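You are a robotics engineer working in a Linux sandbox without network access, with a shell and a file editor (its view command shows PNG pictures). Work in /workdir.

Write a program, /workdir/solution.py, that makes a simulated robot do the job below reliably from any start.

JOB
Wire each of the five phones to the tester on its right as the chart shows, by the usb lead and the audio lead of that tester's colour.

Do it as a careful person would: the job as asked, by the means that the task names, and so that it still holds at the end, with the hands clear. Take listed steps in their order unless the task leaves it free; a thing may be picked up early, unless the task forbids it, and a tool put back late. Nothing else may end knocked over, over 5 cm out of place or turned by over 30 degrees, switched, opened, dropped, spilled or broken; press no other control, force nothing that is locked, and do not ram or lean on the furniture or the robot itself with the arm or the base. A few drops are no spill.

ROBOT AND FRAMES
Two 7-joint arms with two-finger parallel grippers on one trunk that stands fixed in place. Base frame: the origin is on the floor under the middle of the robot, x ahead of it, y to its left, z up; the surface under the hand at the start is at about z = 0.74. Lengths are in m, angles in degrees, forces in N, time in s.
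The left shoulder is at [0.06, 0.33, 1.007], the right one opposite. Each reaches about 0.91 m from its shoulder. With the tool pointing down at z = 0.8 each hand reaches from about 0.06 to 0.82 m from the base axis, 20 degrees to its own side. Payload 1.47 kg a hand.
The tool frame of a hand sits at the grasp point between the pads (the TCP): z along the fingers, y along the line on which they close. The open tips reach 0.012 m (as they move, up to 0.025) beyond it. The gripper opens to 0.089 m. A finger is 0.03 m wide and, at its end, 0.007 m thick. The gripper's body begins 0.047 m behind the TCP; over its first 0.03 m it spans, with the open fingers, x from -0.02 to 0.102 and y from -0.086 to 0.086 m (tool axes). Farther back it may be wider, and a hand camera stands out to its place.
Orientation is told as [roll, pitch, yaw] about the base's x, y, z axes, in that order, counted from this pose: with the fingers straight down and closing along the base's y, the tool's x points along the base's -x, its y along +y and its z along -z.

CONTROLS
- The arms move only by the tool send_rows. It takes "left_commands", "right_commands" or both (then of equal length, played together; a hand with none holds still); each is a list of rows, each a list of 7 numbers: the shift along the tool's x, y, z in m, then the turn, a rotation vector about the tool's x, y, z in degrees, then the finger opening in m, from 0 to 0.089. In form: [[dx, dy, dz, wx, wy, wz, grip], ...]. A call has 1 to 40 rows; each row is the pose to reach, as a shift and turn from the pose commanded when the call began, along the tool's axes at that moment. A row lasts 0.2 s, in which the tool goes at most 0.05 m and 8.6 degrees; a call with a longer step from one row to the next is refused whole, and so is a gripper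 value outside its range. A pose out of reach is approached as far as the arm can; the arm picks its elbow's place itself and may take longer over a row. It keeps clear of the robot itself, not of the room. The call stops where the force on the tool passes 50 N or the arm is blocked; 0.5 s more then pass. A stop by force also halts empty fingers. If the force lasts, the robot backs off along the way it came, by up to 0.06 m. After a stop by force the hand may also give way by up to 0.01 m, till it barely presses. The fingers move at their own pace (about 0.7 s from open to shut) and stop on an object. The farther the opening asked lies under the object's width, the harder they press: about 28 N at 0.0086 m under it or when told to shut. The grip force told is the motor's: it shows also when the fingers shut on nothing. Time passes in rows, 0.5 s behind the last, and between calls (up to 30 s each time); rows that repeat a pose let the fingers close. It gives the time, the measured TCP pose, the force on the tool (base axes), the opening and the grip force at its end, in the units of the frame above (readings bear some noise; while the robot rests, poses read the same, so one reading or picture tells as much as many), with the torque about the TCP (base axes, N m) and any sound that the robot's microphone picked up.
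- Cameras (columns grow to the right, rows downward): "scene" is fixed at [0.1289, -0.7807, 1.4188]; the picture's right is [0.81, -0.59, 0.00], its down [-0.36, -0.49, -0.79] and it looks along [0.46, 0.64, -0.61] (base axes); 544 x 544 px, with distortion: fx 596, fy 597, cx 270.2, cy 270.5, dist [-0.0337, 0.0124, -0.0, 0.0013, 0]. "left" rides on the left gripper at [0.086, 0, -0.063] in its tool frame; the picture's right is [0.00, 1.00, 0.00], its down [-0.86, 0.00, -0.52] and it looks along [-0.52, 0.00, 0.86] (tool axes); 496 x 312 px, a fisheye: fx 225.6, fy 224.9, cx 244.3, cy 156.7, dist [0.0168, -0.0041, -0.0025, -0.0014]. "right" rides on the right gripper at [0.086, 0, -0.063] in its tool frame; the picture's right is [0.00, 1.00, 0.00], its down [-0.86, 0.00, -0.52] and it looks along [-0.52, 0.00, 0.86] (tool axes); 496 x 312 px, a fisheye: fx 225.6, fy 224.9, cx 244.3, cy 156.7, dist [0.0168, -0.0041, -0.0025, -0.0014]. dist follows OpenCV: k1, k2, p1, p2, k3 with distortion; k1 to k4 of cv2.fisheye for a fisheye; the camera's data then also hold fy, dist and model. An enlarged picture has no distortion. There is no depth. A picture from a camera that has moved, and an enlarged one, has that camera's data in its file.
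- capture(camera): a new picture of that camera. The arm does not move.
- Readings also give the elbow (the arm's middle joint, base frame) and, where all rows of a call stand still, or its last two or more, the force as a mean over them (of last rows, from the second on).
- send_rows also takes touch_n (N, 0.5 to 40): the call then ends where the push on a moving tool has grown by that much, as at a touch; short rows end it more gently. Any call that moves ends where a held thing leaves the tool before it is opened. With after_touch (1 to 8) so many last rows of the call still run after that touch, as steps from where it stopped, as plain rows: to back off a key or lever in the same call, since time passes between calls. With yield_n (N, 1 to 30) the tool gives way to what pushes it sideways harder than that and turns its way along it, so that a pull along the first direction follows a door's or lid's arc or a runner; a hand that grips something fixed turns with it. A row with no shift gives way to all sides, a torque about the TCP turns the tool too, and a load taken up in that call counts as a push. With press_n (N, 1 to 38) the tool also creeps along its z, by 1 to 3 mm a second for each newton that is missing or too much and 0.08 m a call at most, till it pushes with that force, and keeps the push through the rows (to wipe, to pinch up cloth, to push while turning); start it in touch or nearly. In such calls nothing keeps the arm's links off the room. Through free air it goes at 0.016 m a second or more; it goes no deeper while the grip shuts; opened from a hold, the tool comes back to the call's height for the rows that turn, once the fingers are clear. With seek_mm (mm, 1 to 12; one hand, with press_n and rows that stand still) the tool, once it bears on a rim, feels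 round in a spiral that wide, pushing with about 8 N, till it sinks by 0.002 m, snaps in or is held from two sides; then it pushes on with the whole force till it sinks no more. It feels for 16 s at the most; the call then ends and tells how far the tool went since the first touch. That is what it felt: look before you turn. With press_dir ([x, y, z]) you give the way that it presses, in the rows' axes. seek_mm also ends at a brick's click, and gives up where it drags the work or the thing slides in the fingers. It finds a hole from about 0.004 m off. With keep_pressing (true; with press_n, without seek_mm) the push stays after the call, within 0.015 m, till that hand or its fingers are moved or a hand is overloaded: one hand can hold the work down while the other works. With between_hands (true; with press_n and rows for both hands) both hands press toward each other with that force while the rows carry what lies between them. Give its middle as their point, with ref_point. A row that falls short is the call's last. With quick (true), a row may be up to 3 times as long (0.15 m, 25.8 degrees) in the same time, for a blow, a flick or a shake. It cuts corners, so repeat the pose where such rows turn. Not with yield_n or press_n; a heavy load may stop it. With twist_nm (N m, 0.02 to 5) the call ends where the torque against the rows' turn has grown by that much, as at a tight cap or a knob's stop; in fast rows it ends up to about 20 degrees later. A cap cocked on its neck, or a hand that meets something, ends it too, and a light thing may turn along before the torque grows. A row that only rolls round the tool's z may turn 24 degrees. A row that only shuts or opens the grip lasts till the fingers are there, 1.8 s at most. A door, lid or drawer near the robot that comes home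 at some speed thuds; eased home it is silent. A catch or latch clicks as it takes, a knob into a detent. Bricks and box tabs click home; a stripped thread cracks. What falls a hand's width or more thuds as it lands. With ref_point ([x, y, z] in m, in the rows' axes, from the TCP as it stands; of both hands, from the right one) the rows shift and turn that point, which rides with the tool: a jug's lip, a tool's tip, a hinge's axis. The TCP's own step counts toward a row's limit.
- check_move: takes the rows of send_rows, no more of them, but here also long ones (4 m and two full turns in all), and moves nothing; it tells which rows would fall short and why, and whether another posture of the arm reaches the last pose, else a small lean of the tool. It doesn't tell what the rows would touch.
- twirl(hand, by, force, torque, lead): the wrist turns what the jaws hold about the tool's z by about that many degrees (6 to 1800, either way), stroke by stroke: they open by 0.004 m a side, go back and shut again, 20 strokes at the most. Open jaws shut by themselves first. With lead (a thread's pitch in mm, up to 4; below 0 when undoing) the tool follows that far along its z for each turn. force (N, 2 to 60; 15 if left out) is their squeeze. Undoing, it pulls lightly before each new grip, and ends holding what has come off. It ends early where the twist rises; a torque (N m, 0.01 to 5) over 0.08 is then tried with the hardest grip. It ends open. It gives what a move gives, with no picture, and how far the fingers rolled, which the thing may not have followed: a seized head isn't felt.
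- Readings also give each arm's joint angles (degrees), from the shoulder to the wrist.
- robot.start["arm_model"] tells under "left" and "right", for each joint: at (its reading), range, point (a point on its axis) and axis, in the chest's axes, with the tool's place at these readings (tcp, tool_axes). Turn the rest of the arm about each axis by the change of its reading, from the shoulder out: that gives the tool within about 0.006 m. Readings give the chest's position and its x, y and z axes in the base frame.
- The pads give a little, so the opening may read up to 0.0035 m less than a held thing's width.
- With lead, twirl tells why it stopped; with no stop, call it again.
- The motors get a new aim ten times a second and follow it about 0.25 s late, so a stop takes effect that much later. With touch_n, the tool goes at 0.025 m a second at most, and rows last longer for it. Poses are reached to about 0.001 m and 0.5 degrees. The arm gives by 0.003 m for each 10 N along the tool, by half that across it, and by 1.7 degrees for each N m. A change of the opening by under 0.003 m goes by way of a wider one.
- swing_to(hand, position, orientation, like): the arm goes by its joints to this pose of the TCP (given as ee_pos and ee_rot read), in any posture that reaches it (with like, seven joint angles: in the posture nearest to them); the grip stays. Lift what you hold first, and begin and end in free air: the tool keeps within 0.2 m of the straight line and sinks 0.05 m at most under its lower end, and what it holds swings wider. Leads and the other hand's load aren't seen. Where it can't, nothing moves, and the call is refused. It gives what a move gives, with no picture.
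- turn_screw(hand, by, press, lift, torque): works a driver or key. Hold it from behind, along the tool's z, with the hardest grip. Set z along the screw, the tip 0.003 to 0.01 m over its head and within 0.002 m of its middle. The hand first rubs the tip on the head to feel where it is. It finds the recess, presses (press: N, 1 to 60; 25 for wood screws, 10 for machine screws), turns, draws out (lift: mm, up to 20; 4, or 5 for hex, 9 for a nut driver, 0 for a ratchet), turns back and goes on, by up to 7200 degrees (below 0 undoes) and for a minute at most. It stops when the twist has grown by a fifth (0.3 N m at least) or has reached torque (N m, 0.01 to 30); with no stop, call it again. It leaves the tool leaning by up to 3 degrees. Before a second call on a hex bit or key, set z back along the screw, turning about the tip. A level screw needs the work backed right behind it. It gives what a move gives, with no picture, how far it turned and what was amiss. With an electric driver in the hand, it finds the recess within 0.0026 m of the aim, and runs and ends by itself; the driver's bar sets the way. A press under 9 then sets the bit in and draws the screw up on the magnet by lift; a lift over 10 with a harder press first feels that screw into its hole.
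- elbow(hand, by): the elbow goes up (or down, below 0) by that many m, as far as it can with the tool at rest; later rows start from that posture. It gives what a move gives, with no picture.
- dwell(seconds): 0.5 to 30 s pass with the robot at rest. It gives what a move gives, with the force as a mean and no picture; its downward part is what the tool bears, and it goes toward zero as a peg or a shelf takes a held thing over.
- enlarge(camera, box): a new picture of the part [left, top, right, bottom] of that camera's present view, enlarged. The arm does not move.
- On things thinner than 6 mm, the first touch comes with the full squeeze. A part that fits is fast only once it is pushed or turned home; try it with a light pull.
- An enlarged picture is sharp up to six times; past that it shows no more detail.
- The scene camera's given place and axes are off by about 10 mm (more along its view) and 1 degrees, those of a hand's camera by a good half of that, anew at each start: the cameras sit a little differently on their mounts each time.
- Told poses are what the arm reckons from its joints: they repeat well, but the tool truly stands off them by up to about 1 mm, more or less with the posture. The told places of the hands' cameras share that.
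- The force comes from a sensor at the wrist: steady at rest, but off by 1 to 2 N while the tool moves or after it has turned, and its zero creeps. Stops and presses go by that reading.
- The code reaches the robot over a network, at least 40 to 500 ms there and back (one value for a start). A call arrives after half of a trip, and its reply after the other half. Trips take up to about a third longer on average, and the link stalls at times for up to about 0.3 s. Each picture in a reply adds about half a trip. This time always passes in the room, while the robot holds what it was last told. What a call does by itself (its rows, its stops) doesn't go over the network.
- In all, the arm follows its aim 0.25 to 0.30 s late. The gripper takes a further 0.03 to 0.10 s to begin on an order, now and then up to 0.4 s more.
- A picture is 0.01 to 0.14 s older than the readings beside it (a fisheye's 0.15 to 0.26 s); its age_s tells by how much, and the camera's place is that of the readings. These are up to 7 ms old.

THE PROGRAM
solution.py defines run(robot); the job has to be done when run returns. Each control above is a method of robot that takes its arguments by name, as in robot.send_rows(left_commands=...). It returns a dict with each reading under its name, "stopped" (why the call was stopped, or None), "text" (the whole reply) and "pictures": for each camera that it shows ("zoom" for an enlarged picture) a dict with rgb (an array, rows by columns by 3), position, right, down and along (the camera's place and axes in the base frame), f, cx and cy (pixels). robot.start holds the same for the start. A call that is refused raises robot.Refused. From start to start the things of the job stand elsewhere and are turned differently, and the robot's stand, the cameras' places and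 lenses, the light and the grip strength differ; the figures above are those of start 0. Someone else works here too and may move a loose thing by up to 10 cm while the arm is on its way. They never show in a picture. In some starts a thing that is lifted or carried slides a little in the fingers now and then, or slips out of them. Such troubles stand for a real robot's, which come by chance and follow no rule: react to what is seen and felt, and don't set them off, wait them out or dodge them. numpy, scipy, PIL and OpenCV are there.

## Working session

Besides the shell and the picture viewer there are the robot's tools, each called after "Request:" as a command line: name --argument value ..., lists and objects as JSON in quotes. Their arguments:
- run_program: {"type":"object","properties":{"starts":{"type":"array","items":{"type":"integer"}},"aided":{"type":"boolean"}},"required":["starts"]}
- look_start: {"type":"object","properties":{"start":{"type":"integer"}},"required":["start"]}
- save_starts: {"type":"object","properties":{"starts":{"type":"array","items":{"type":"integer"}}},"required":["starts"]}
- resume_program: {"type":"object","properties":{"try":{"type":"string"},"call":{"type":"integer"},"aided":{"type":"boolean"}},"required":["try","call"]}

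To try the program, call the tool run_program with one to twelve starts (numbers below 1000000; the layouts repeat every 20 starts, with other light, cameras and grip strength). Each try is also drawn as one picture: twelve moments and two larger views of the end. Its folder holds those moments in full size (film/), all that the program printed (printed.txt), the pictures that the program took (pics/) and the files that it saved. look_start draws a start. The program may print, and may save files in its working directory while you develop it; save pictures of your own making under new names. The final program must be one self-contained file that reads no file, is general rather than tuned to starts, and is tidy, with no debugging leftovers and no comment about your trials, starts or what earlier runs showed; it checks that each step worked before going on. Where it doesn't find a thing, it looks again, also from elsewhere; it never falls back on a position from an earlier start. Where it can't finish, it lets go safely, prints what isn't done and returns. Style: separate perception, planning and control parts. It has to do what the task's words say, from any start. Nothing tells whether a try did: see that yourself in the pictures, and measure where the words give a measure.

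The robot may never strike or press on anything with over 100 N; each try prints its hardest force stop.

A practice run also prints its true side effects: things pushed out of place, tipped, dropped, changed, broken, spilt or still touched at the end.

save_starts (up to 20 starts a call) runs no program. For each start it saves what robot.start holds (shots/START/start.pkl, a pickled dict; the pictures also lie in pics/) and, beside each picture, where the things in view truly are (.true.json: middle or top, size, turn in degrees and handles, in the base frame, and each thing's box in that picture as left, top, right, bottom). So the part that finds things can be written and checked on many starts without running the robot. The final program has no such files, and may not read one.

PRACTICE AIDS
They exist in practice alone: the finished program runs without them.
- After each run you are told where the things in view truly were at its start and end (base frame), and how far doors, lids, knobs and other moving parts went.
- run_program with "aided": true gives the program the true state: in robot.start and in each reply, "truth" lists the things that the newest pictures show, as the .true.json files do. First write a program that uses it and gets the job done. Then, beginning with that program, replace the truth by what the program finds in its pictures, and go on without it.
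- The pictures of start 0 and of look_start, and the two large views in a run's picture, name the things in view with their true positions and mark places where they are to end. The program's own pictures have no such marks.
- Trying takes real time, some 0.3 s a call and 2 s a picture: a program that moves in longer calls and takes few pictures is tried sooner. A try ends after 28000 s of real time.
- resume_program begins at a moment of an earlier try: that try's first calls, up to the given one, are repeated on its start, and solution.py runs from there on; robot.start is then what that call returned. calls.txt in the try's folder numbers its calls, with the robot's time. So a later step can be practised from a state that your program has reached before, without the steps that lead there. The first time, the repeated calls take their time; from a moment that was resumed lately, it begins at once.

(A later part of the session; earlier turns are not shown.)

View /workdir/tmp/a.png

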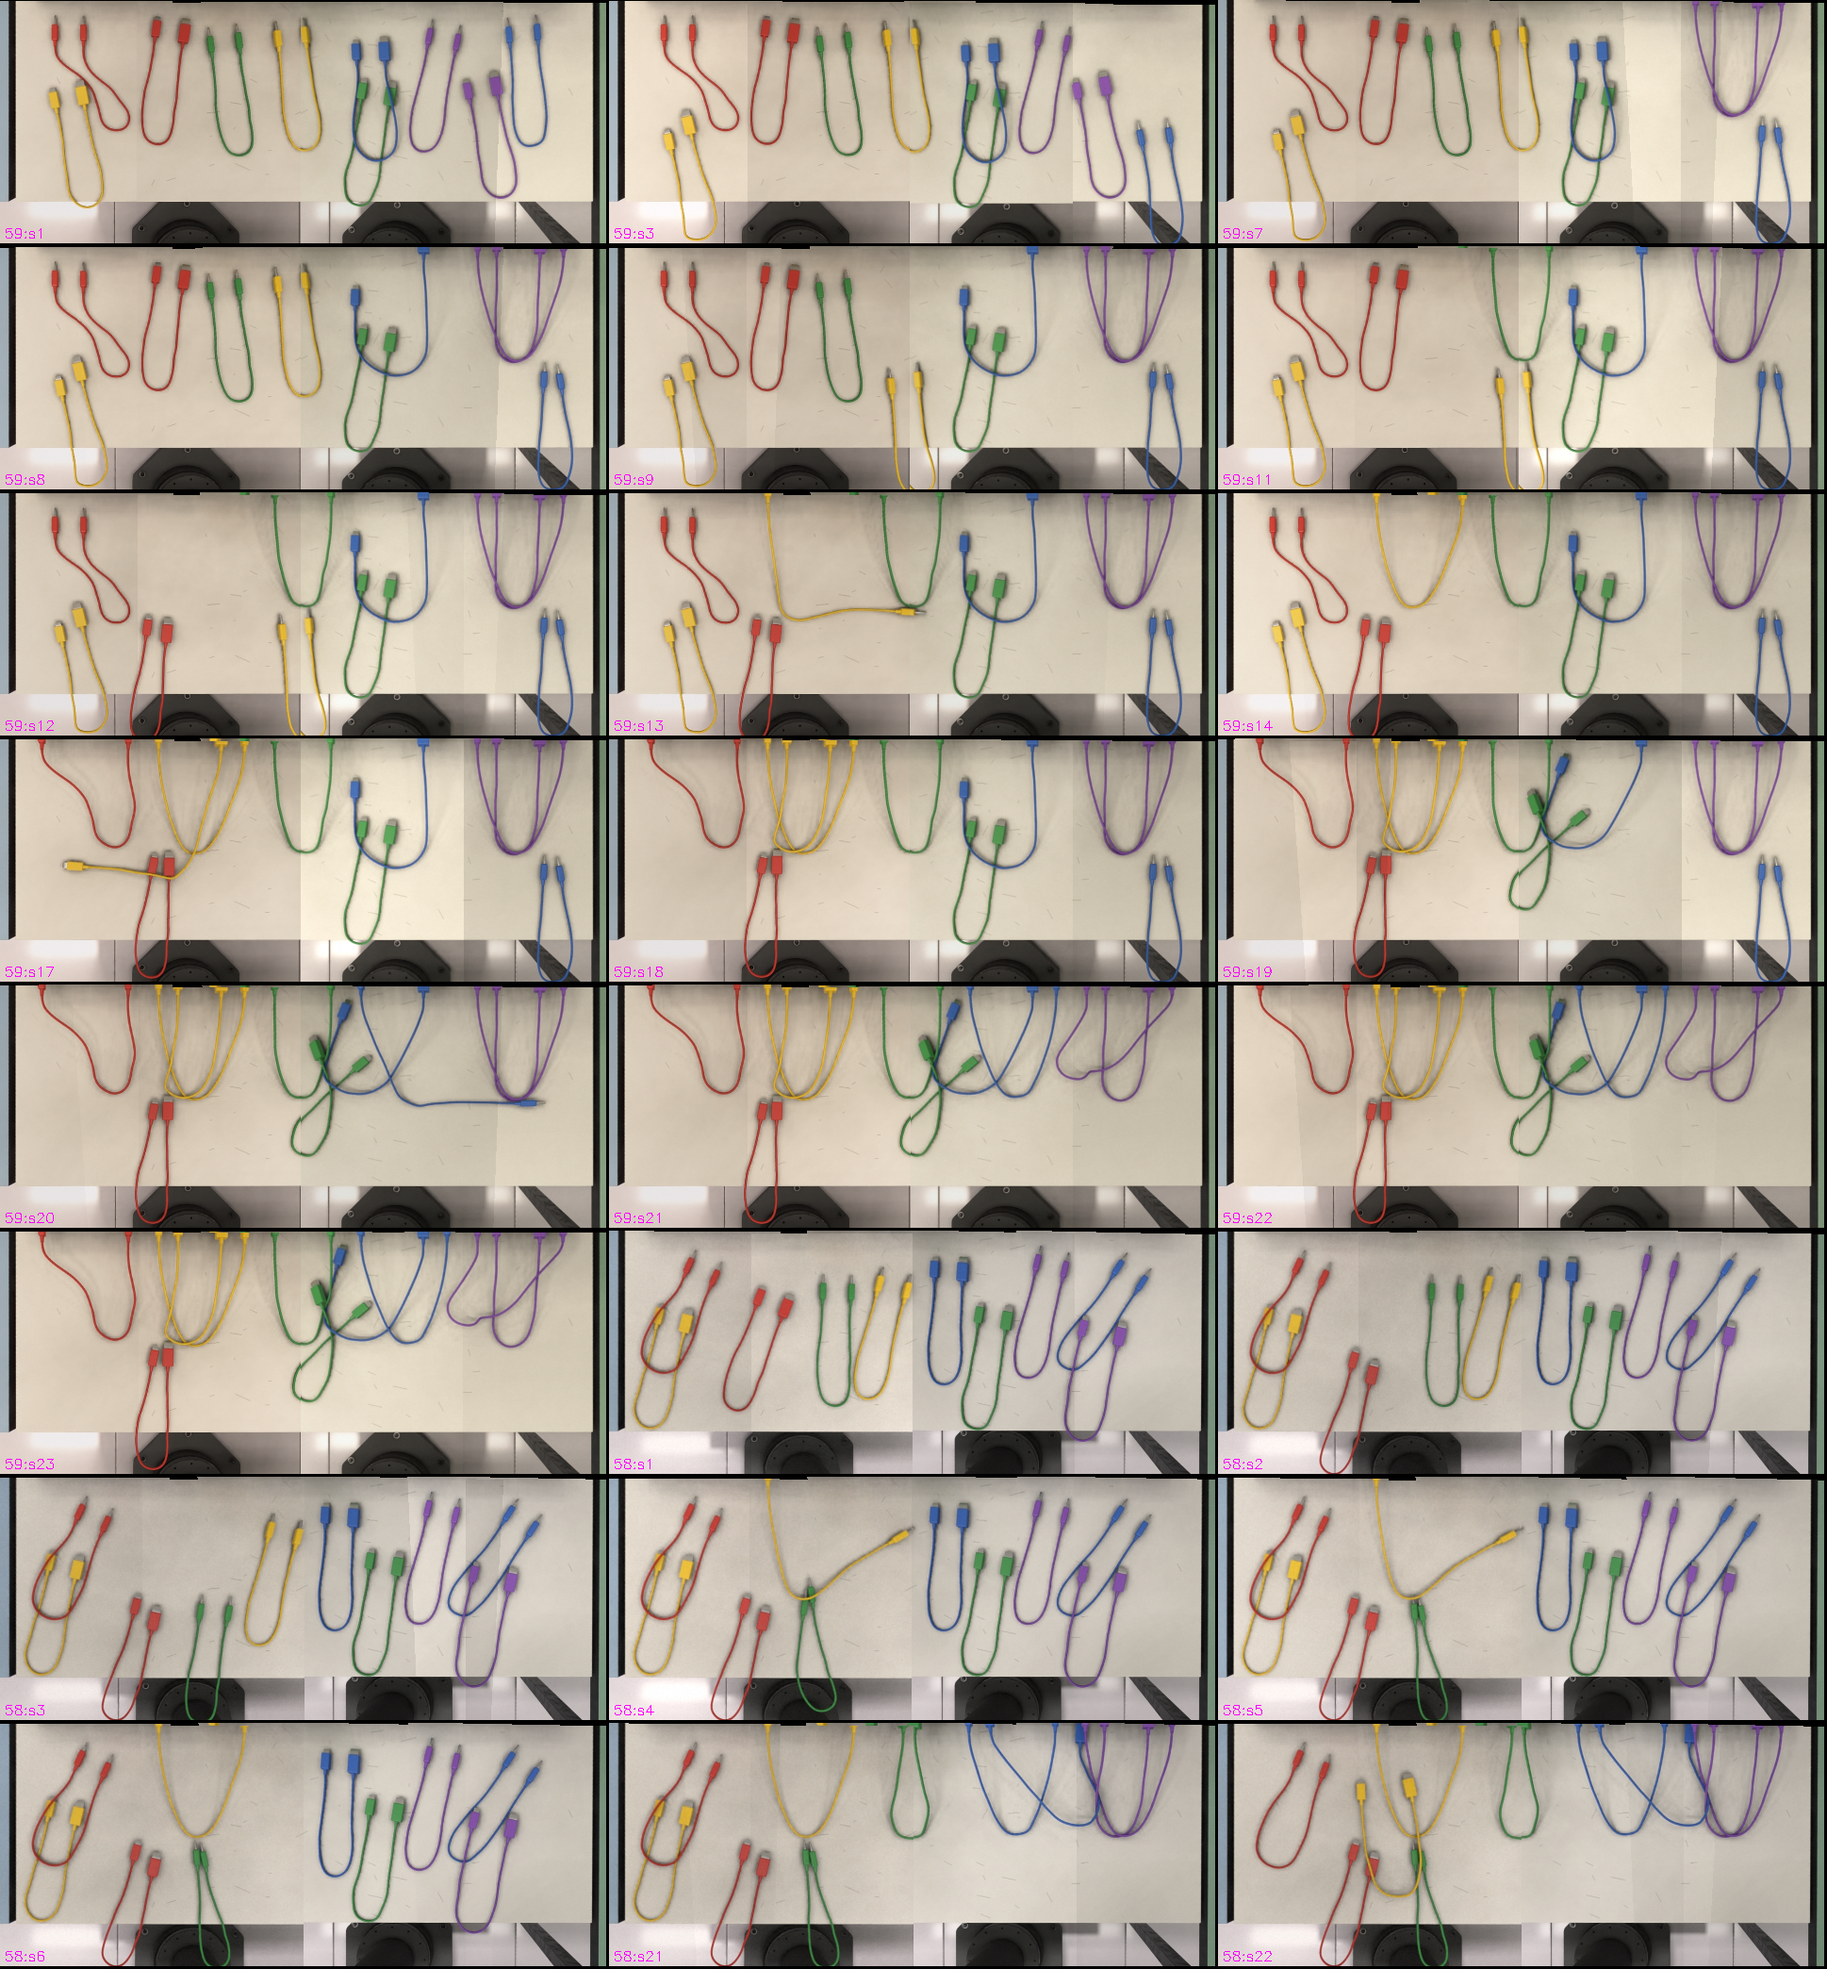

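```bash
cd /workdir && python3 dev/sv.py 017:48 1 6-13 16-17 017:58 9-12 14-15 017:46 16 21-23 26-28
```

```text
(no output)
```

View /workdir/tmp/a.png

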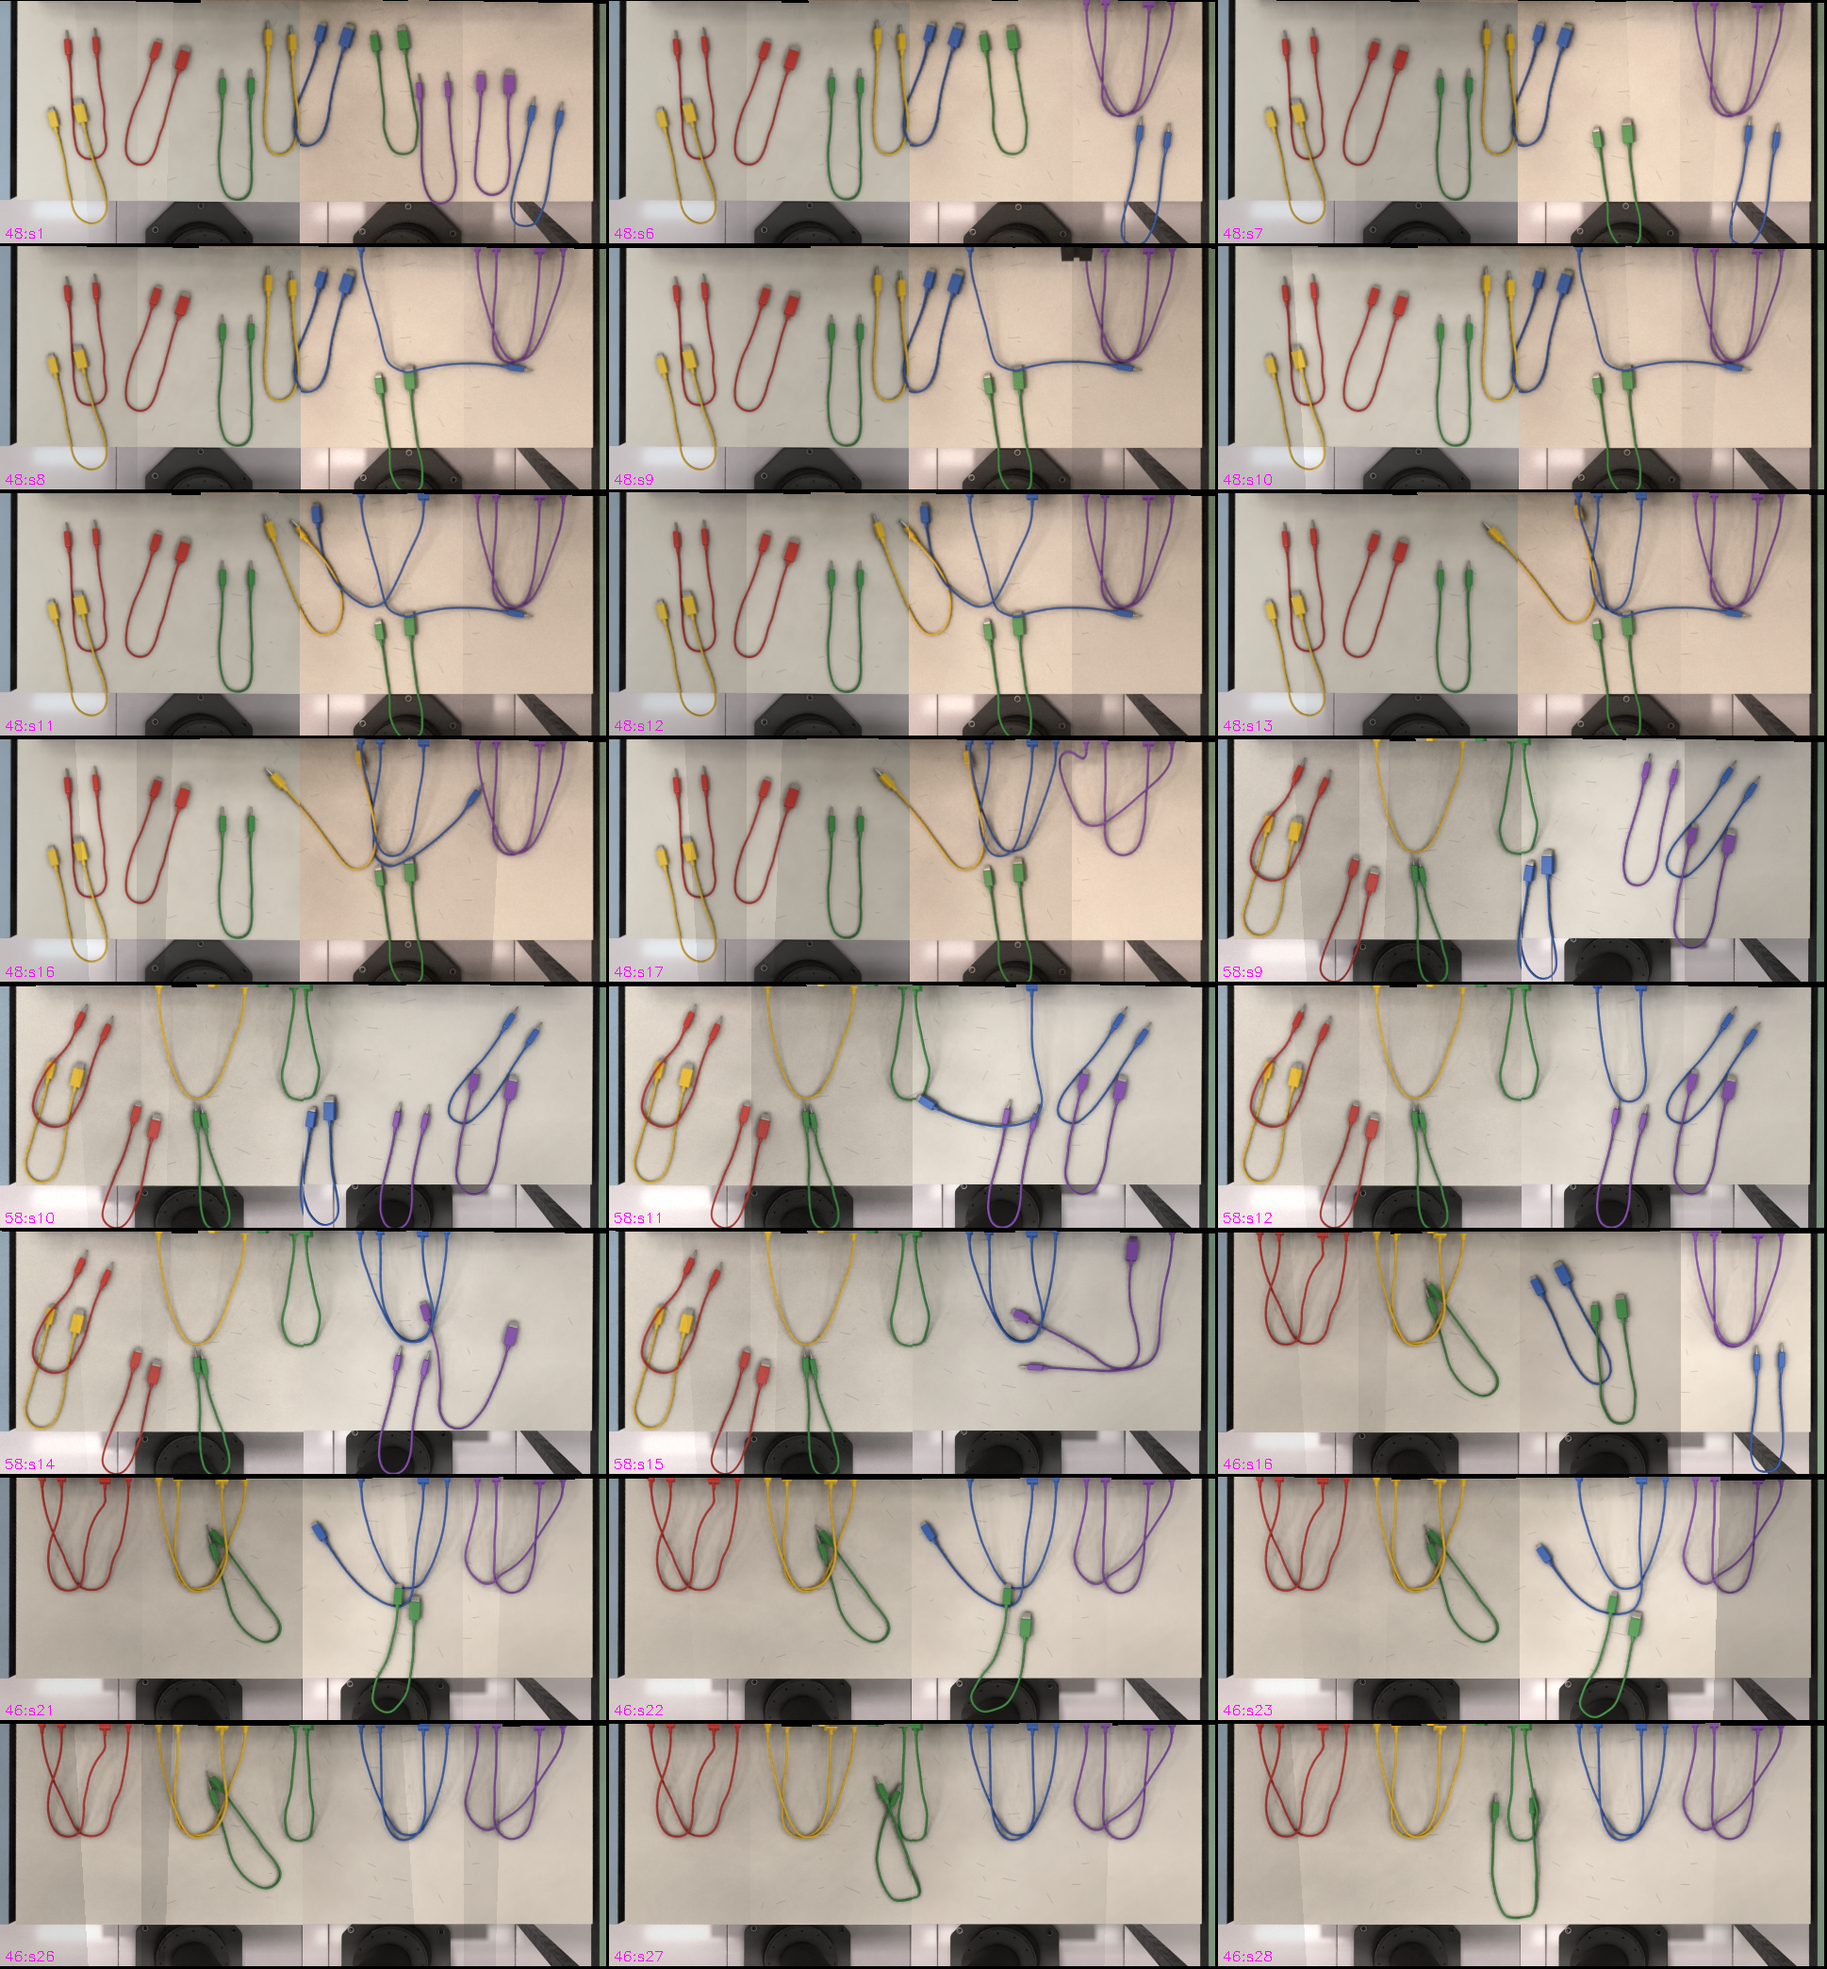

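```bash
cd /workdir && ls runs | tr '\n' ' '; python3 dev/an.py 26 '013_*' | cut -c1-700
```

```text
002_start0 003_start0 004_start0 005_start0 006_start0 007_start0 008_start0 009_start11 009_start19 009_start2 009_start7 010_start0 011_start1 011_start11 011_start12 011_start16 011_start3 011_start7 012_start0 012_start1 012_start11 012_start12 012_start3 012_start7 013_start20 013_start21 013_start23 013_start25 013_start27 013_start31 013_start32 013_start36 014_start20 014_start21 014_start23 014_start25 014_start27 014_start31 014_start32 014_start36 015_start20 015_start21 015_start23 015_start25 015_start27 015_start36 016_start36 017_start42 017_start44 017_start46 017_start48 017_start49 017_start50 017_start53 017_start54 017_start55 017_start57 017_start58 017_start59 == 013_start20: rup/l rut/l but/r bup/r rap/l [s6 0 rat/lb] rat/l gat/r gap/l yap/l yat/r gup/r gut/r pat/r pap/r [s16 7 bat/rb] [s17 7 yup/lb] yup/l [s19 6 yut/l !CAUGHT] yut/r [s21 9 bat/rb] [s22 8 bap/r] [s23 5 bat/r !CAUGHT] [s24 2 bat/r !CAUGHT] [s25 5 bat/r !CAUGHT] [s26 9 bat/r !CAUGHT]
== 013_start21: rat/l rap/l rup/l rut/l but/r bup/r gup/r gut/r bap/r bat/r gat/r [s12 -2 gap/l !MISS] [s13 2 gap/l DROOP7] yut/l yup/l yap/l [s17 6 yat/lc] [s18 6 yat/l !HIGH] [s19 6 yat/r !HIGH] [s20 10 yat/lc !GONE] [s21 10 yat/lc !CAUGHT] [s22 7 yat/lc !MISS] [s23 8 yat/lc] yat/l [s25 9 put/rb !MISS] [s26 11 pap/rr]
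== 013_start23: put/r pup/r pat/r pap/r but/r bup/r gup/r gut/r rat/l rap/l rup/l rut/l gat/r gap/l yut/r [s16 5 yup/lc !CAUGHT] [s17 6 yup/lc] [s18 -4 yup/l PUSH-F[-4.7] SEEK-T[0.0]] [s19 5 yap/l !CAUGHT] [s20 4 yap/r PUSH-F[-1.4]] [s21 7 bat/rb] bat/r [s23 14 yat/lc !GONE] [s24 10 yat/lc !CAUGHT] [s25 12 yat/lc !CAUGHT] [s26 10 yat/lc]
== 013_start25: put/r [s2 -2 pup/r PUSH-F[-13.5] !NOTIN] pup/r pat/r [s5 0 pap/rb] pap/r rat/l rap/l rup/l [s10 -2 rut/l !HIGH] [s11 0 rut/lb] rut/l but/r bup/r yap/l yat/l gat/l gap/l [s19 5 bap/r !CAUGHT] [s20 7 gut/rb] bat/r bap/r [s23 7 yup/lr] yut/l yup/l [s26 10 gut/lb]
== 013_start27: but/r bup/r bap/r [s4 -4 bat/r PUSH-F[-9.9] SEEK-T[1.2]] rup/l rut/l [s7 5 gat/r DROOP-6 PUSH-F[-13.5] SEEK-F[-5.4]] [s8 -4 gap/r !MISS] gap/l [s10 3 yap/l !CAUGHT] [s11 5 yap/r PUSH-F[-12.0] SEEK-F[-2.8]] yat/l [s13 5 yut/l !MISS] rat/l [s15 -2 rap/l !HIGH] yup/l [s17 2 rap/l !NOROOM] [s18 3 rap/lb !CAUGHT] [s19 4 yut/lc !MISS] [s20 6 yut/lc] yut/l [s22 1 rap/lb] rap/l pat/r [s25 2 pap/rb] [s26 -3 pap/r DROOP7 PUSH-F[3.6] PUSH-F[3.8] PUSH-F[0.2] !NOTIN]
== 013_start31: rat/l rap/l rup/l [s4 2 rut/lb] rut/l pup/r put/r pat/r [s9 0 pap/rb] [s10 3 pap/rb] pap/r yap/l yat/r gup/r gut/r but/r bup/r bap/r [s19 5 bat/rc] [s20 -2 bat/r !MISS] [s21 2 bat/r DROOP12] [s22 7 gat/lb] [s23 9 yup/lb] [s24 10 gap/lr] gap/l [s26 -2 gat/r DROOP-6 PUSH-F[-1.0]]
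== 013_start32: rup/l rut/l put/r pup/r rat/l [s6 -2 rap/l DROOP6 PUSH-F[-1.5] PUSH-F[-4.9] PUSH-F[-7.1] !CAUGHT] rap/l [s8 2 yut/l !CAUGHT] yup/l [s10 4 yut/lc !MISS] [s11 5 yut/lc] yut/l yap/l yat/l gup/l gut/r [s17 7 pap/rb] [s18 7 but/rb] but/r [s20 7 bup/rc !MISS] [s21 8 bup/lc] bup/r [s23 7 gat/lb] [s24 8 bap/r] [s25 6 bat/r !HIGH] [s26 7 bat/rc]
== 013_start36: put/r pup/r pat/r pap/r gup/r gut/r but/r [s8 -4 bup/r !CAUGHT] [s9 -2 bup/l !MISS] [s10 1 bup/r !CAUGHT] bup/l rup/l rut/l rat/l [s15 4 rap/lc !MISS] yap/l yat/r [s18 6 rap/lc] [s19 6 gap/lb] [s20 7 bat/rb] [s21 7 gap/r DROOP6] [s22 7 yup/lb] rap/l [s24 6 yup/l !CAUGHT] [s25 10 bap/rb] [s26 10 gat/lc]
```

```bash
cd /workdir && a=""; for r in $(ls -d runs/013_* runs/017_* | xargs -n1 basename); do a="$a $r 1"; done; python3 dev/sv.py $a
```

```text
(no output)
```

View /workdir/tmp/a.png

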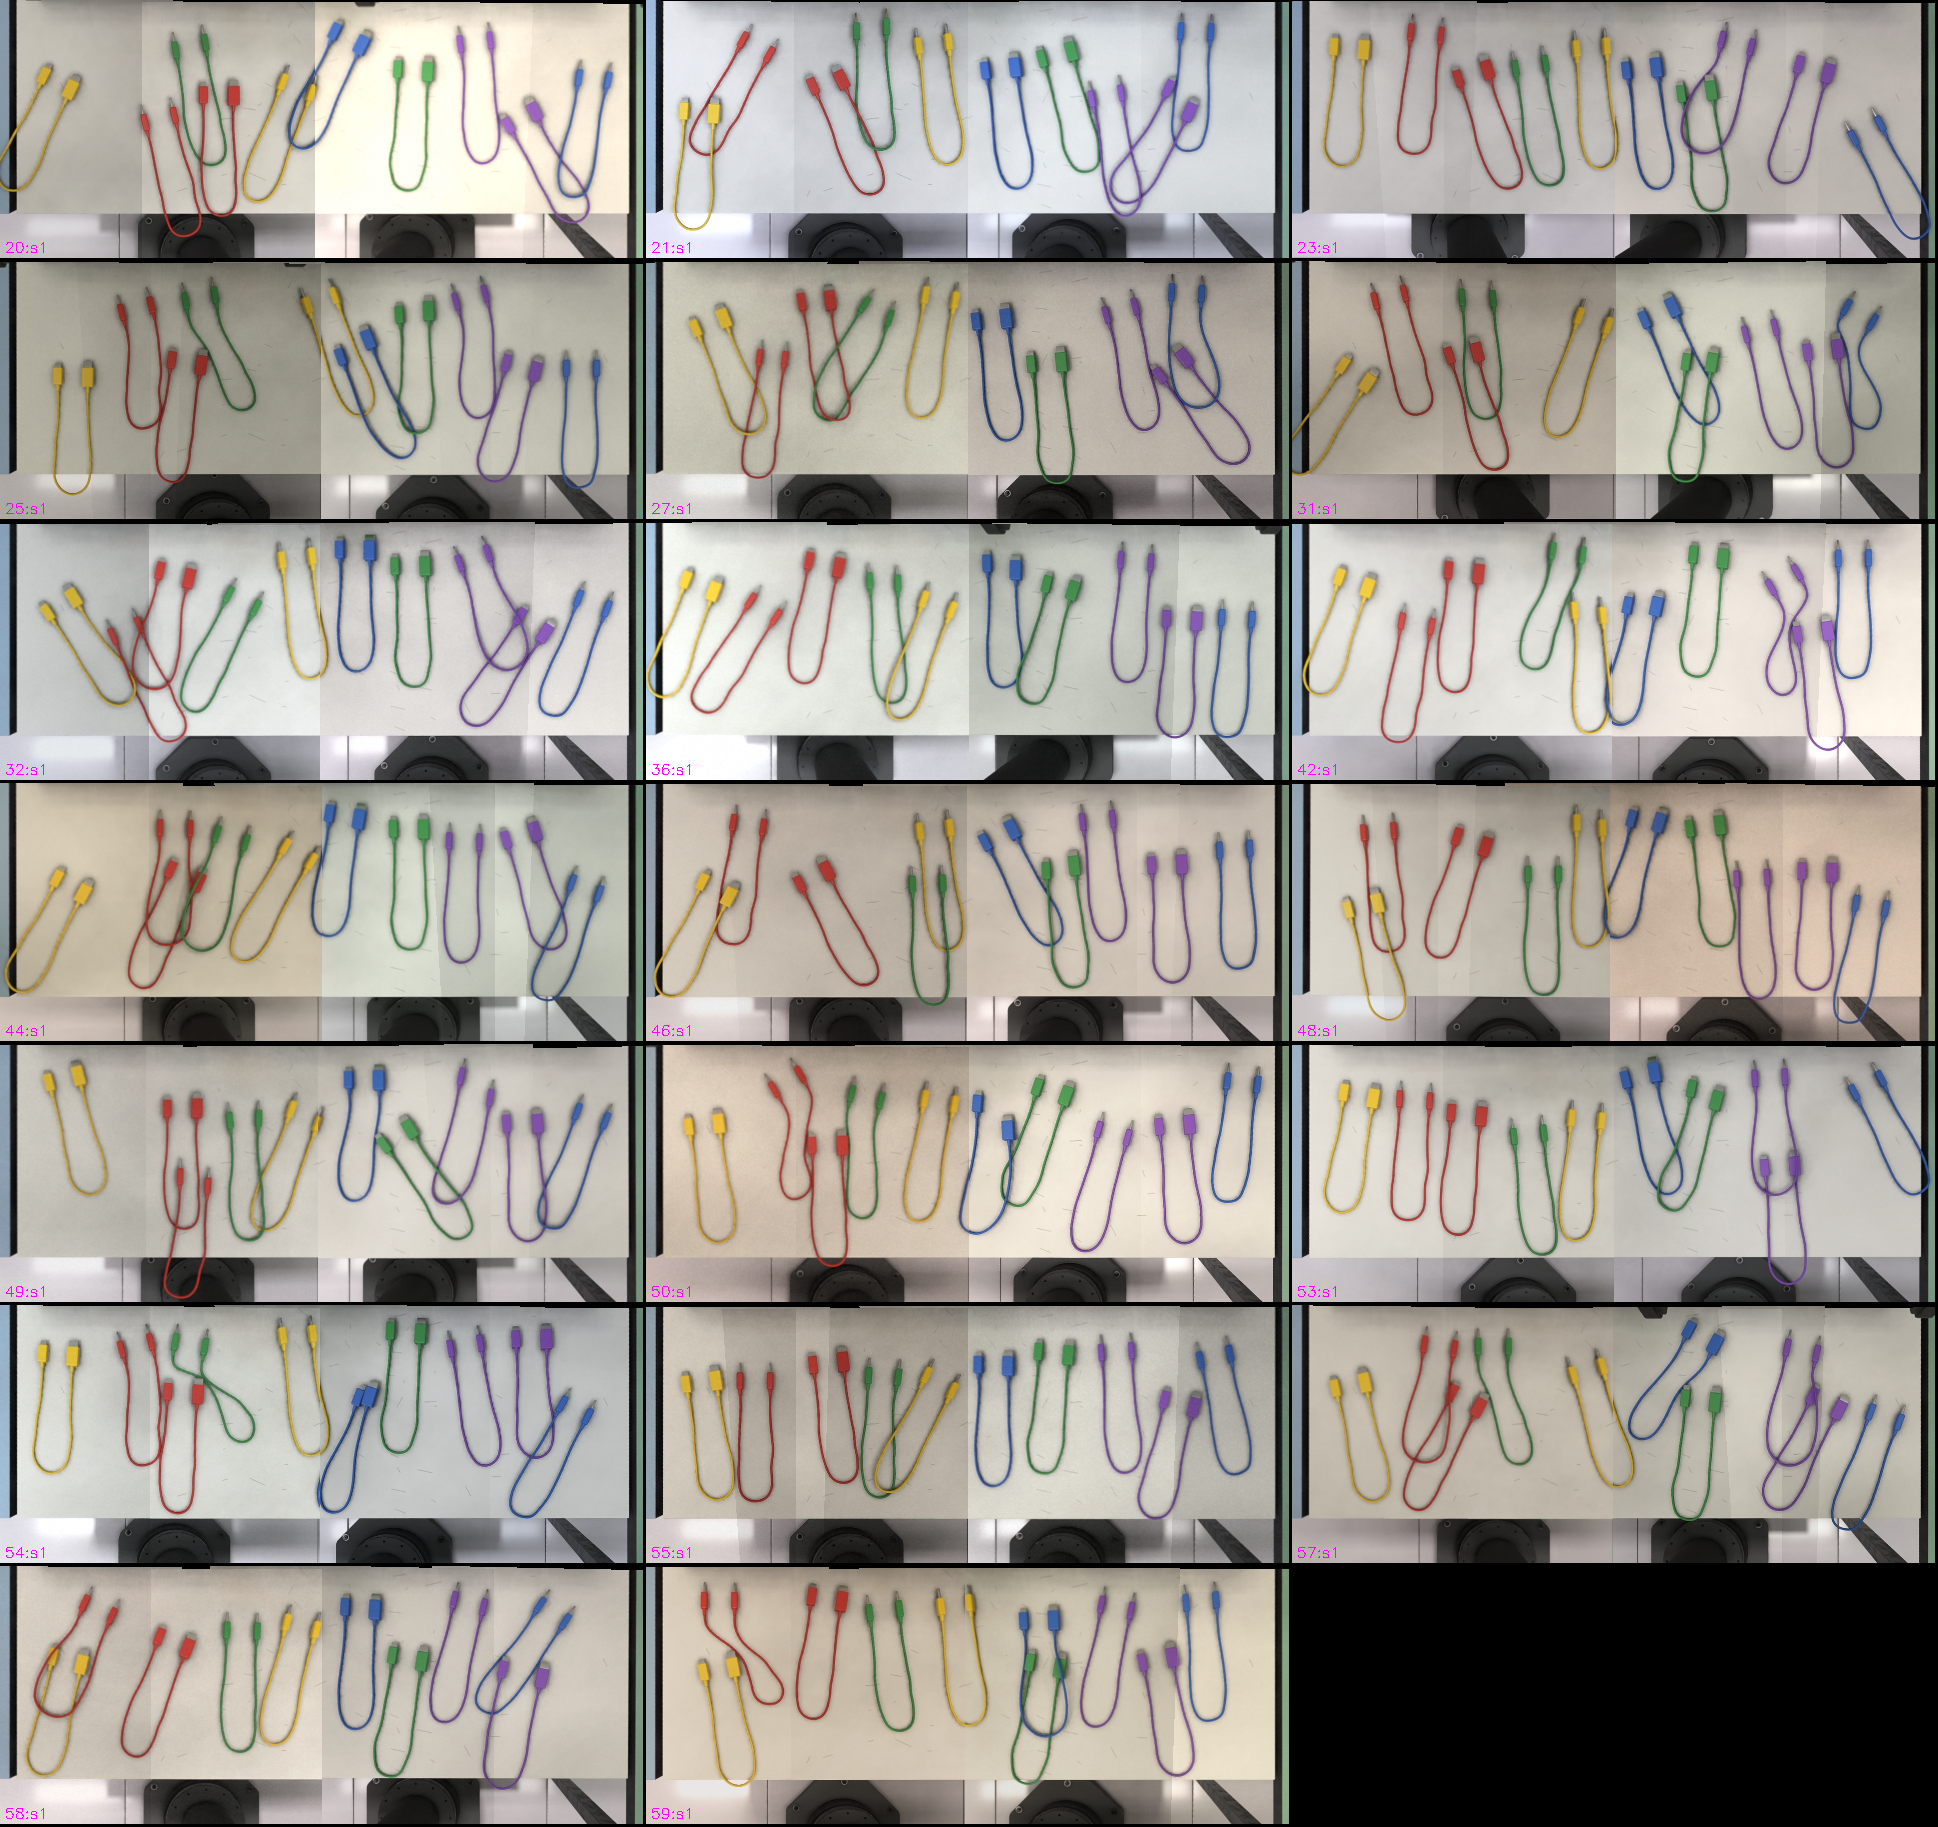

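```bash
cd /workdir && ls runs/012_start1 | tr '\n' ' ' | cut -c1-600; echo; for r in runs/012_*; do echo == $r; grep -v '^  ' $r/log.txt | grep -v '^saved' | cut -c1-60 | awk '{printf "%s %s %s| ", $1,$2,$3}' | cut -c1-1500; echo; done
```

```text
cal01.pkl calls.txt close01.pkl close02.pkl close03.pkl close04.pkl close05.pkl close06.pkl close07.pkl close08.pkl film film.png held01.pkl held02.pkl held03.pkl held04.pkl held05.pkl held06.pkl held07.pkl held08.pkl held09.pkl held10.pkl held11.pkl held12.pkl held13.pkl held14.pkl log.txt pics printed.txt solution.py survey01.pkl survey02.pkl survey03.pkl survey04.pkl survey05.pkl survey06.pkl survey07.pkl survey08.pkl 

== runs/012_start0
swung left [31.7,| swung right [83.4,| rack (Frame(origin=array([ 0.5954,| sightings [8, 8]| sightings [28, 31]| sightings [30, 31]| cal [(array([ 0.6012,| close but/r was| grasp open 24.9| fit (1.3,-0.3) yaw| held reach [17.9| push True [2.7| fit (0.8,-0.1) yaw| held reach [17.9| TEST wide 0.003| close yut/l was| grasp open 27.1| fit (2.0,0.8) yaw| held reach [18.4| push True [2.2| fit (-0.2,0.7) yaw| held reach [18.4| TEST wide None| close yut/l was| grasp open 23.6| fit (1.3,0.8) yaw| held reach [17.1| push False [0.7| push True [-1.7| fit (-0.1,0.2) yaw| held reach [17.1| TEST wide None| close yut/l was| grasp open 23.7| fit (1.5,0.3) yaw| held reach [17.9| push False [-1.9| push False [-1.0| push False [-0.1| push False [1.1| fit (-4.5,0.5) yaw| held reach [17.9| TEST wide None| close yut/l was| grasp open 23.7| fit (1.3,0.9) yaw| held reach [17.9| push False [-1.8| push True [-0.4| fit (1.7,0.9) yaw| held reach [17.9| TEST wide None| swung left [-59.0,| swung right [-73.6,| close yut/l was| grasp open 23.5| fit (1.1,0.6) yaw| held reach [17.6| push False [-1.7| push True [1.7| fit (-0.2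,0.7) yaw| held reach [17.6| TEST wide None| swung left [-59.5,| close yut/l was| grasp open 25.0| fit (1.1,0.8) yaw| held reach [17.5| push True [2.0| fit (3.5,0.5) yaw| held reach [17.5| TEST wide 0.003| 

== runs/012_start1
swung right [83.1,| rack (Frame(origin=array([ 0.6621,| sightings [8, 8]| sightings [28, 29]| sightings [28, 28]| cal [(array([ 0.6516,| swung left [-5.6,| close but/r was| grasp open 25.0| fit (1.3,-0.6) yaw| held reach [17.7| push True [2.6| fit (0.9,-0.7) yaw| held reach [17.7| TEST wide 0.003| close but/r was| grasp open 25.2| TEST wide 0.0045| close but/r was| grasp open 25.2| fit (0.6,-0.8) yaw| held reach [17.7| push True [2.3| fit (0.3,-0.6) yaw| held reach [17.7| TEST wide None| close but/r was| grasp open 25.1| fit (1.0,-0.8) yaw| held reach [18.4| push True [2.4| fit (0.2,-0.7) yaw| held reach [18.4| TEST wide None| close but/r was| grasp open 25.0| fit (0.2,-0.4) yaw| held reach [18.2| push False [-1.7| push True [1.2| fit (-1.4,-0.6) yaw| held reach [18.2| TEST wide None| close but/r was| grasp open 25.1| fit (0.9,-0.7) yaw| held reach [18.1| push False [-0.3| push True [-1.0| fit (-4.0,-0.2) yaw| held reach [18.1| TEST wide None| swung right [-58.0,| close but/r was| grasp open 25.0| fit (0.3,-0.7) yaw| held reach [17.9| push False [-2.4| push True [1.6| fit (-1.0,-0.5) yaw| held reach [17.9| TEST wide None| close but/r was| grasp open 25.1| fit (0.7,-0.9) yaw| held reach [18.0| push True [2.0| fit (3.1,-0.5) yaw| held reach [18.0| TEST wide 0.003| 

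== runs/012_start11
rack (Frame(origin=array([ 0.5522,| sightings [8, 8]| sightings [31, 32]| sightings [31, 32]| cal [(array([ 0.5517,| swung left [-44.7,| swung right [92.5,| close rat/l was| grasp open 18.5| fit (0.7,-0.2) yaw| held reach [17.7| push True [1.0| fit (0.5,-0.6) yaw| held reach [17.7| TEST audio 0.003| close rat/l was| grasp open 18.5| fit (0.4,-0.5) yaw| held reach [17.0| push True [0.5| fit (0.3,-0.6) yaw| held reach [17.0| TEST audio 0.0045| close rat/l was| grasp open 18.5| fit (0.7,-0.6) yaw| held reach [17.6| push False [-5.5| push False [-1.6| push True [-0.5| fit (-0.5,-0.6) yaw| held reach [17.6| TEST audio None| close rat/l was| grasp open 18.5| fit (0.7,-0.7) yaw| held reach [17.8| push False [-5.2| push True [-2.9| fit (0.1,-0.6) yaw| held reach [17.8| TEST audio None| swung left [-71.8,| close rat/l was| grasp open 18.5| fit (1.4,-0.1) yaw| held reach [17.8| push False [-6.0| push False [-6.0| push False [-5.2| push False [-3.2| fit (-3.7,-0.1) yaw| held reach [17.8| TEST audio None| close rat/l was| grasp open 18.5| fit (0.3,-0.9) yaw| held reach [17.4| push False [-6.2| push True [-2.4| fit (1.0,-0.2) yaw| held reach [17.4| TEST audio None| close rat/l was| grasp open 18.5| fit (0.8,-0.7) yaw| held reach [17.2| push False [-6.7| push False [-4.9| push True [0.7| fit (1.3,-0.5) yaw| held reach [17.2| TEST audio None| swung left [-71.6,| close rat/l was| grasp open 18.5| fit (1.0,-0.6) yaw| held reach [17.6| push False [-3.3| push True [0.6| fit (3.3,-0.5) yaw| held

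== runs/012_start12
swung left [39.8,| rack (Frame(origin=array([ 0.6998,| sightings [8, 8]| sightings [23, 26]| sightings [23, 26]| cal [(array([0.7016, 0.0082,| close bap/r was| grasp open 18.5| fit (-0.1,-2.5) yaw| held reach [18.4| push True [0.2| fit (0.3,-2.2) yaw| held reach [18.4| TEST audio 0.003| close gat/r was| grasp open 18.5| fit (0.7,-2.2) yaw| held reach [18.9| push False [-5.6| push False [-1.9| push True [-0.6| fit (-0.7,-2.0) yaw| held reach [18.9| TEST audio None| close gat/r was| grasp open 15.5| fit (-0.2,-2.7) yaw| held reach [17.7| push False [-5.9| push True [-3.4| fit (3.0,-2.2) yaw| held reach [17.7| TEST audio None| close gat/r was| grasp open 15.5| fit (-0.1,-2.1) yaw| held reach [17.6| push False [-15.3| seek False [-14.4| push False [-13.7| push False [-13.3| push False [-12.8| fit (-2.4,-1.5) yaw| held reach [17.6| TEST audio None| swung right [-15.1,| close gat/r was| grasp open 15.5| fit (0.2,-2.4) yaw| held reach [17.9| push False [-12.8| seek False [-12.9| push False [4.0| push False [4.1| push False [4.0| fit (-15.9,0.4) yaw| TEST audio None| close yap/l was| grasp open 18.5| TEST audio 0.003| 

== runs/012_start3
swung left [39.8,| swung right [74.7,| rack (Frame(origin=array([ 0.5539,| sightings [8, 8]| sightings [30, 31]| sightings [31, 31]| cal [(array([ 0.5519,| swung left [-50.6,| close rup/l was| grasp open 21.2| fit (0.8,-0.4) yaw| held reach [16.9| push True [1.3| fit (0.0,-0.6) yaw| held reach [16.9| TEST small 0.003| swung left [-53.0,| close rup/l was| grasp open 22.1| TEST small 0.0045| swung left [-53.2,| close rup/l was| grasp open 22.1| TEST small None| swung left [-53.0,| close rup/l was| grasp open 22.0| TEST small None| swung left [-51.6,| close rup/l was| grasp open 22.0| TEST small None| swung left [-51.7,| close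 rup/l was| grasp open 22.0| TEST small None| swung left [-53.4,| swung left [-52.1,| close rup/l was| grasp open 22.0| TEST small 0.003| 

== runs/012_start7
swung left [39.7,| swung right [89.0,| rack (Frame(origin=array([ 0.6543,| sightings [8, 8]| sightings [31, 31]| sightings [31, 31]| cal [(array([ 0.6511,| close gup/r was| grasp open 21.2| fit (0.7,0.5) yaw| held reach [18.3| push True [1.0| fit (0.7,0.3) yaw| held reach [18.3| TEST small 0.003| close gup/r was| grasp open 21.3| fit (0.2,0.3) yaw| held reach [18.6| push True [1.0| fit (1.3,0.6) yaw| held reach [18.6| TEST small 0.0045| close gup/r was| grasp open 21.3| fit (-0.1,0.7) yaw| held reach [18.0| push True [0.4| fit (-1.3,0.4) yaw| held reach [18.0| TEST small None| close gup/r was| grasp open 21.4| fit (-0.2,0.7) yaw| held reach [17.1| push True [0.2| fit (-1.0,0.1) yaw| held reach [17.1| TEST small None| close gup/r was| grasp open 21.2| fit (0.8,0.4) yaw| held reach [17.6| push True [0.6| fit (-2.0,0.1) yaw| held reach [17.6| TEST small None| close gup/r was| grasp open 21.2| fit (0.9,0.3) yaw| held reach [17.5| push True [0.3| fit (-2.5,0.3) yaw| held reach [17.5| TEST small None| swung right [-64.1,| close gup/r was| grasp open 21.3| fit (-0.1,0.3) yaw| held reach [17.4| push True [-0.4| fit (-3.0,0.3) yaw| held reach [17.4| TEST small None| close gup/r was| grasp open 21.4| fit (0.2,0.7) yaw| held reach [18.0| push True [0.4| fit (-3.8,0.3) yaw| held reach [18.0| TEST small 0.003| 
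```

```bash
cd /workdir && for r in runs/009_* runs/010_* runs/011_*; do echo == $r $(ls $r | grep -c survey); grep -E '^(relay|lay|lift|SETBACK|move|All|Not)' $r/log.txt | cut -c1-70 | awk '{printf "%s %s %s %s %s| ", $1,$2,$4,$5,$6}' | cut -c1-600; echo; done; grep -n "def \|^class" src_v1/*plan* src_v1/*skill* | cut -c1-120 | head -60
```

```text
== runs/009_start11 0

== runs/009_start19 0

== runs/009_start2 0

== runs/009_start7 0

== runs/010_start0 10
SETBACK the did not get| relay green 40 81 grasp| relay red 40 81 grasp| relay red 40 81 grasp| SETBACK the did not get| relay purple 39 80 grasp| 

== runs/011_start1 90
relay ('blue', 2 hang 175| relay ('green', 2 hang 175| relay ('blue', 2 hang 207| relay ('blue', 2 hang 175| relay ('blue', 2 hang 183| relay ('blue', 2 hang 199| relay ('blue', 2 hang 171| SETBACK ('blue', the lead is| relay ('purple', 2 hang 219| relay ('purple', 2 hang 167| SETBACK ('purple', the lead is| relay ('red', 2 hang 175| relay ('green', 2 hang 179| relay ('yellow', 2 hang 171| relay ('yellow', 2 hang 175| relay ('purple', 2 hang 183| relay ('purple', 2 hang 179| relay ('purple', 1 hang 74| relay ('purple', 1 hang 74| SETBACK ('purple', the lead is| relay ('purple', 2 hang 175| SET

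== runs/011_start11 63
relay ('purple', 2 hang 175| relay ('red', 2 hang 175| relay ('red', 2 hang 175| SETBACK ('red', the plug did| SETBACK ('red', the plug did| relay ('yellow', 2 hang 171| SETBACK ('yellow', the fingers met| relay ('green', 2 hang 175| relay ('blue', 2 hang 175| relay ('blue', 2 hang 175| SETBACK ('blue', the plug cannot| SETBACK ('blue', the plug cannot| relay ('purple', 2 hang 183| SETBACK ('purple', the plug cannot| relay ('purple', 1 hang 74| relay ('purple', 2 hang 179| relay ('blue', 2 hang 175| relay ('blue', 2 hang 175| relay ('green', 2 hang 179| relay ('green', 2 hang 175| relay ('gree

== runs/011_start12 50
relay ('purple', 2 hang 171| relay ('purple', 2 hang 179| relay ('blue', 2 hang 175| relay ('green', 2 hang 199| relay ('blue', 2 hang 175| relay ('blue', 2 hang 175| relay ('green', 2 hang 175| relay ('red', 2 hang 231| relay ('red', 2 hang 171| SETBACK ('red', the plug did| SETBACK ('red', the plug did| relay ('yellow', 2 hang 179| relay ('yellow', 2 hang 207| relay ('red', 2 hang 175| relay ('yellow', 2 hang 195| relay ('red', 1 hang 118| SETBACK ('red', the plug cannot| SETBACK ('red', the plug cannot| relay ('yellow', 2 hang 223| relay ('yellow', 2 hang 175| relay ('yellow', 1 hang 114| S

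== runs/011_start16 90
relay ('purple', 2 hang 171| SETBACK ('purple', the fingers met| relay ('red', 2 hang 175| relay ('yellow', 2 hang 183| relay ('red', 2 hang 175| relay ('red', 2 hang 175| relay ('purple', 2 hang 191| SETBACK ('purple', the fingers met| relay ('yellow', 2 hang 183| relay ('green', 2 hang 175| relay ('blue', 2 hang 199| relay ('green', 2 hang 175| SETBACK ('blue', the plug cannot| relay ('blue', 1 hang 74| relay ('blue', 2 hang 175| SETBACK ('blue', the fingers met| relay ('purple', 2 hang 179| SETBACK ('purple', the plug did| relay ('blue', 2 hang 191| SETBACK ('blue', the fingers met| relay (

== runs/011_start3 90
relay ('purple', 2 hang 171| relay ('purple', 2 hang 187| relay ('blue', 2 hang 175| relay ('blue', 2 hang 175| relay ('purple', 2 hang 175| relay ('yellow', 2 hang 175| relay ('red', 2 hang 175| relay ('red', 2 hang 179| relay ('yellow', 2 hang 175| relay ('green', 2 hang 175| SETBACK ('green', the fingers did| relay ('yellow', 2 hang 171| relay ('yellow', 1 hang 130| relay ('yellow', 1 hang 98| relay ('yellow', 1 hang 78| relay ('yellow', 1 hang 74| SETBACK ('yellow', the lead is| relay ('green', 2 hang 175| relay ('yellow', 1 hang 94| SETBACK ('yellow', the lead is| relay ('yellow', 2 hang 

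== runs/011_start7 90
relay ('blue', 2 hang 175| relay ('green', 2 hang 175| relay ('purple', 2 hang 171| relay ('purple', 2 hang 175| relay ('blue', 2 hang 179| relay ('purple', 2 hang 179| relay ('blue', 2 hang 175| relay ('purple', 2 hang 179| relay ('red', 2 hang 251| relay ('red', 2 hang 187| relay ('green', 2 hang 179| SETBACK ('green', the fingers did| relay ('red', 2 hang 191| SETBACK ('red', the fingers did| SETBACK ('red', the fingers did| relay ('red', 2 hang 175| relay ('yellow', 2 hang 207| relay ('yellow', 2 hang 175| SETBACK ('yellow', the plug did| relay ('red', 2 hang 187| relay ('yellow', 2 hang 1

src_v1/40_plan.py:12:def pose_at(place, height, yaw=0.0, pitch=0.0, roll=0.0):
src_v1/40_plan.py:16:def own_yaw(side, yaw):
src_v1/40_plan.py:22:def nearer_side(frame, places):
src_v1/40_plan.py:26:def lean_to_reach(side, frame, point):
src_v1/40_plan.py:37:class Grasp:
src_v1/40_plan.py:43:    def footprint(self):
src_v1/40_plan.py:49:class Room:
src_v1/40_plan.py:52:    def __init__(self, table, seated, plugs=(), path=None):
src_v1/40_plan.py:69:    def at(self, places):
src_v1/40_plan.py:72:    def crowding(self, places, wanted):
src_v1/40_plan.py:77:def plug_grasp(plug, room):
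src_v1/40_plan.py:86:def cable_grasps(path, indices, room):
src_v1/40_plan.py:100:def crossings_over(table, lead):
src_v1/40_plan.py:108:class Relay:
src_v1/40_plan.py:118:class PlugIn:
src_v1/40_plan.py:124:class Planner:
src_v1/40_plan.py:127:    def __init__(self, sockets, frame):
src_v1/40_plan.py:134:    def open_sockets(self):
src_v1/40_plan.py:137:    def next_step(self, table):
src_v1/40_plan.py:147:    def plug_in(self, table, lead):
src_v1/40_plan.py:160:    def relay(self, table, lead):
src_v1/40_plan.py:175:    def landing(self, lead, room):
src_v1/60_skills.py:18:class Worker:
src_v1/60_skills.py:21:    def __init__(self, robot):
src_v1/60_skills.py:28:    def set_up(self):
src_v1/60_skills.py:53:    def look_for_rack(self):
src_v1/60_skills.py:67:    def calibration_shots(self, sockets, station, distance, height, yaw, pitch, roll):
src_v1/60_skills.py:76:    def feel_table(self, hand, room):
src_v1/60_skills.py:90:    def route(self, hand, *waypoints):
src_v1/60_skills.py:94:    def approach(self, hand, *waypoints):
src_v1/60_skills.py:104:    def survey(self):
src_v1/60_skills.py:115:    def look_closely(self, hand, place, yaw, pitch=0.0, height=BODY_HEIGHT / 2):
src_v1/60_skills.py:124:    def take(self, hand, grasp, yaw, pitch=0.0):
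src_v1/60_skills.py:134:    def let_go(self):
src_v1/60_skills.py:142:    def relay(self, step):
src_v1/60_skills.py:173:    def plug_in(self, step):
src_v1/60_skills.py:180:    def take_plug(self, hand, plug, socket, pitch):
src_v1/60_skills.py:182:        def wrist_yaw(plug):
src_v1/60_skills.py:202:    def insert(self, hand, socket, reach):
src_v1/60_skills.py:236:    def work(self):grep: runs/009_start11/log.txt: No such file or directory
grep: runs/009_start19/log.txt: No such file or directory
grep: runs/009_start2/log.txt: No such file or directory
grep: runs/009_start7/log.txt: No such file or directory
```

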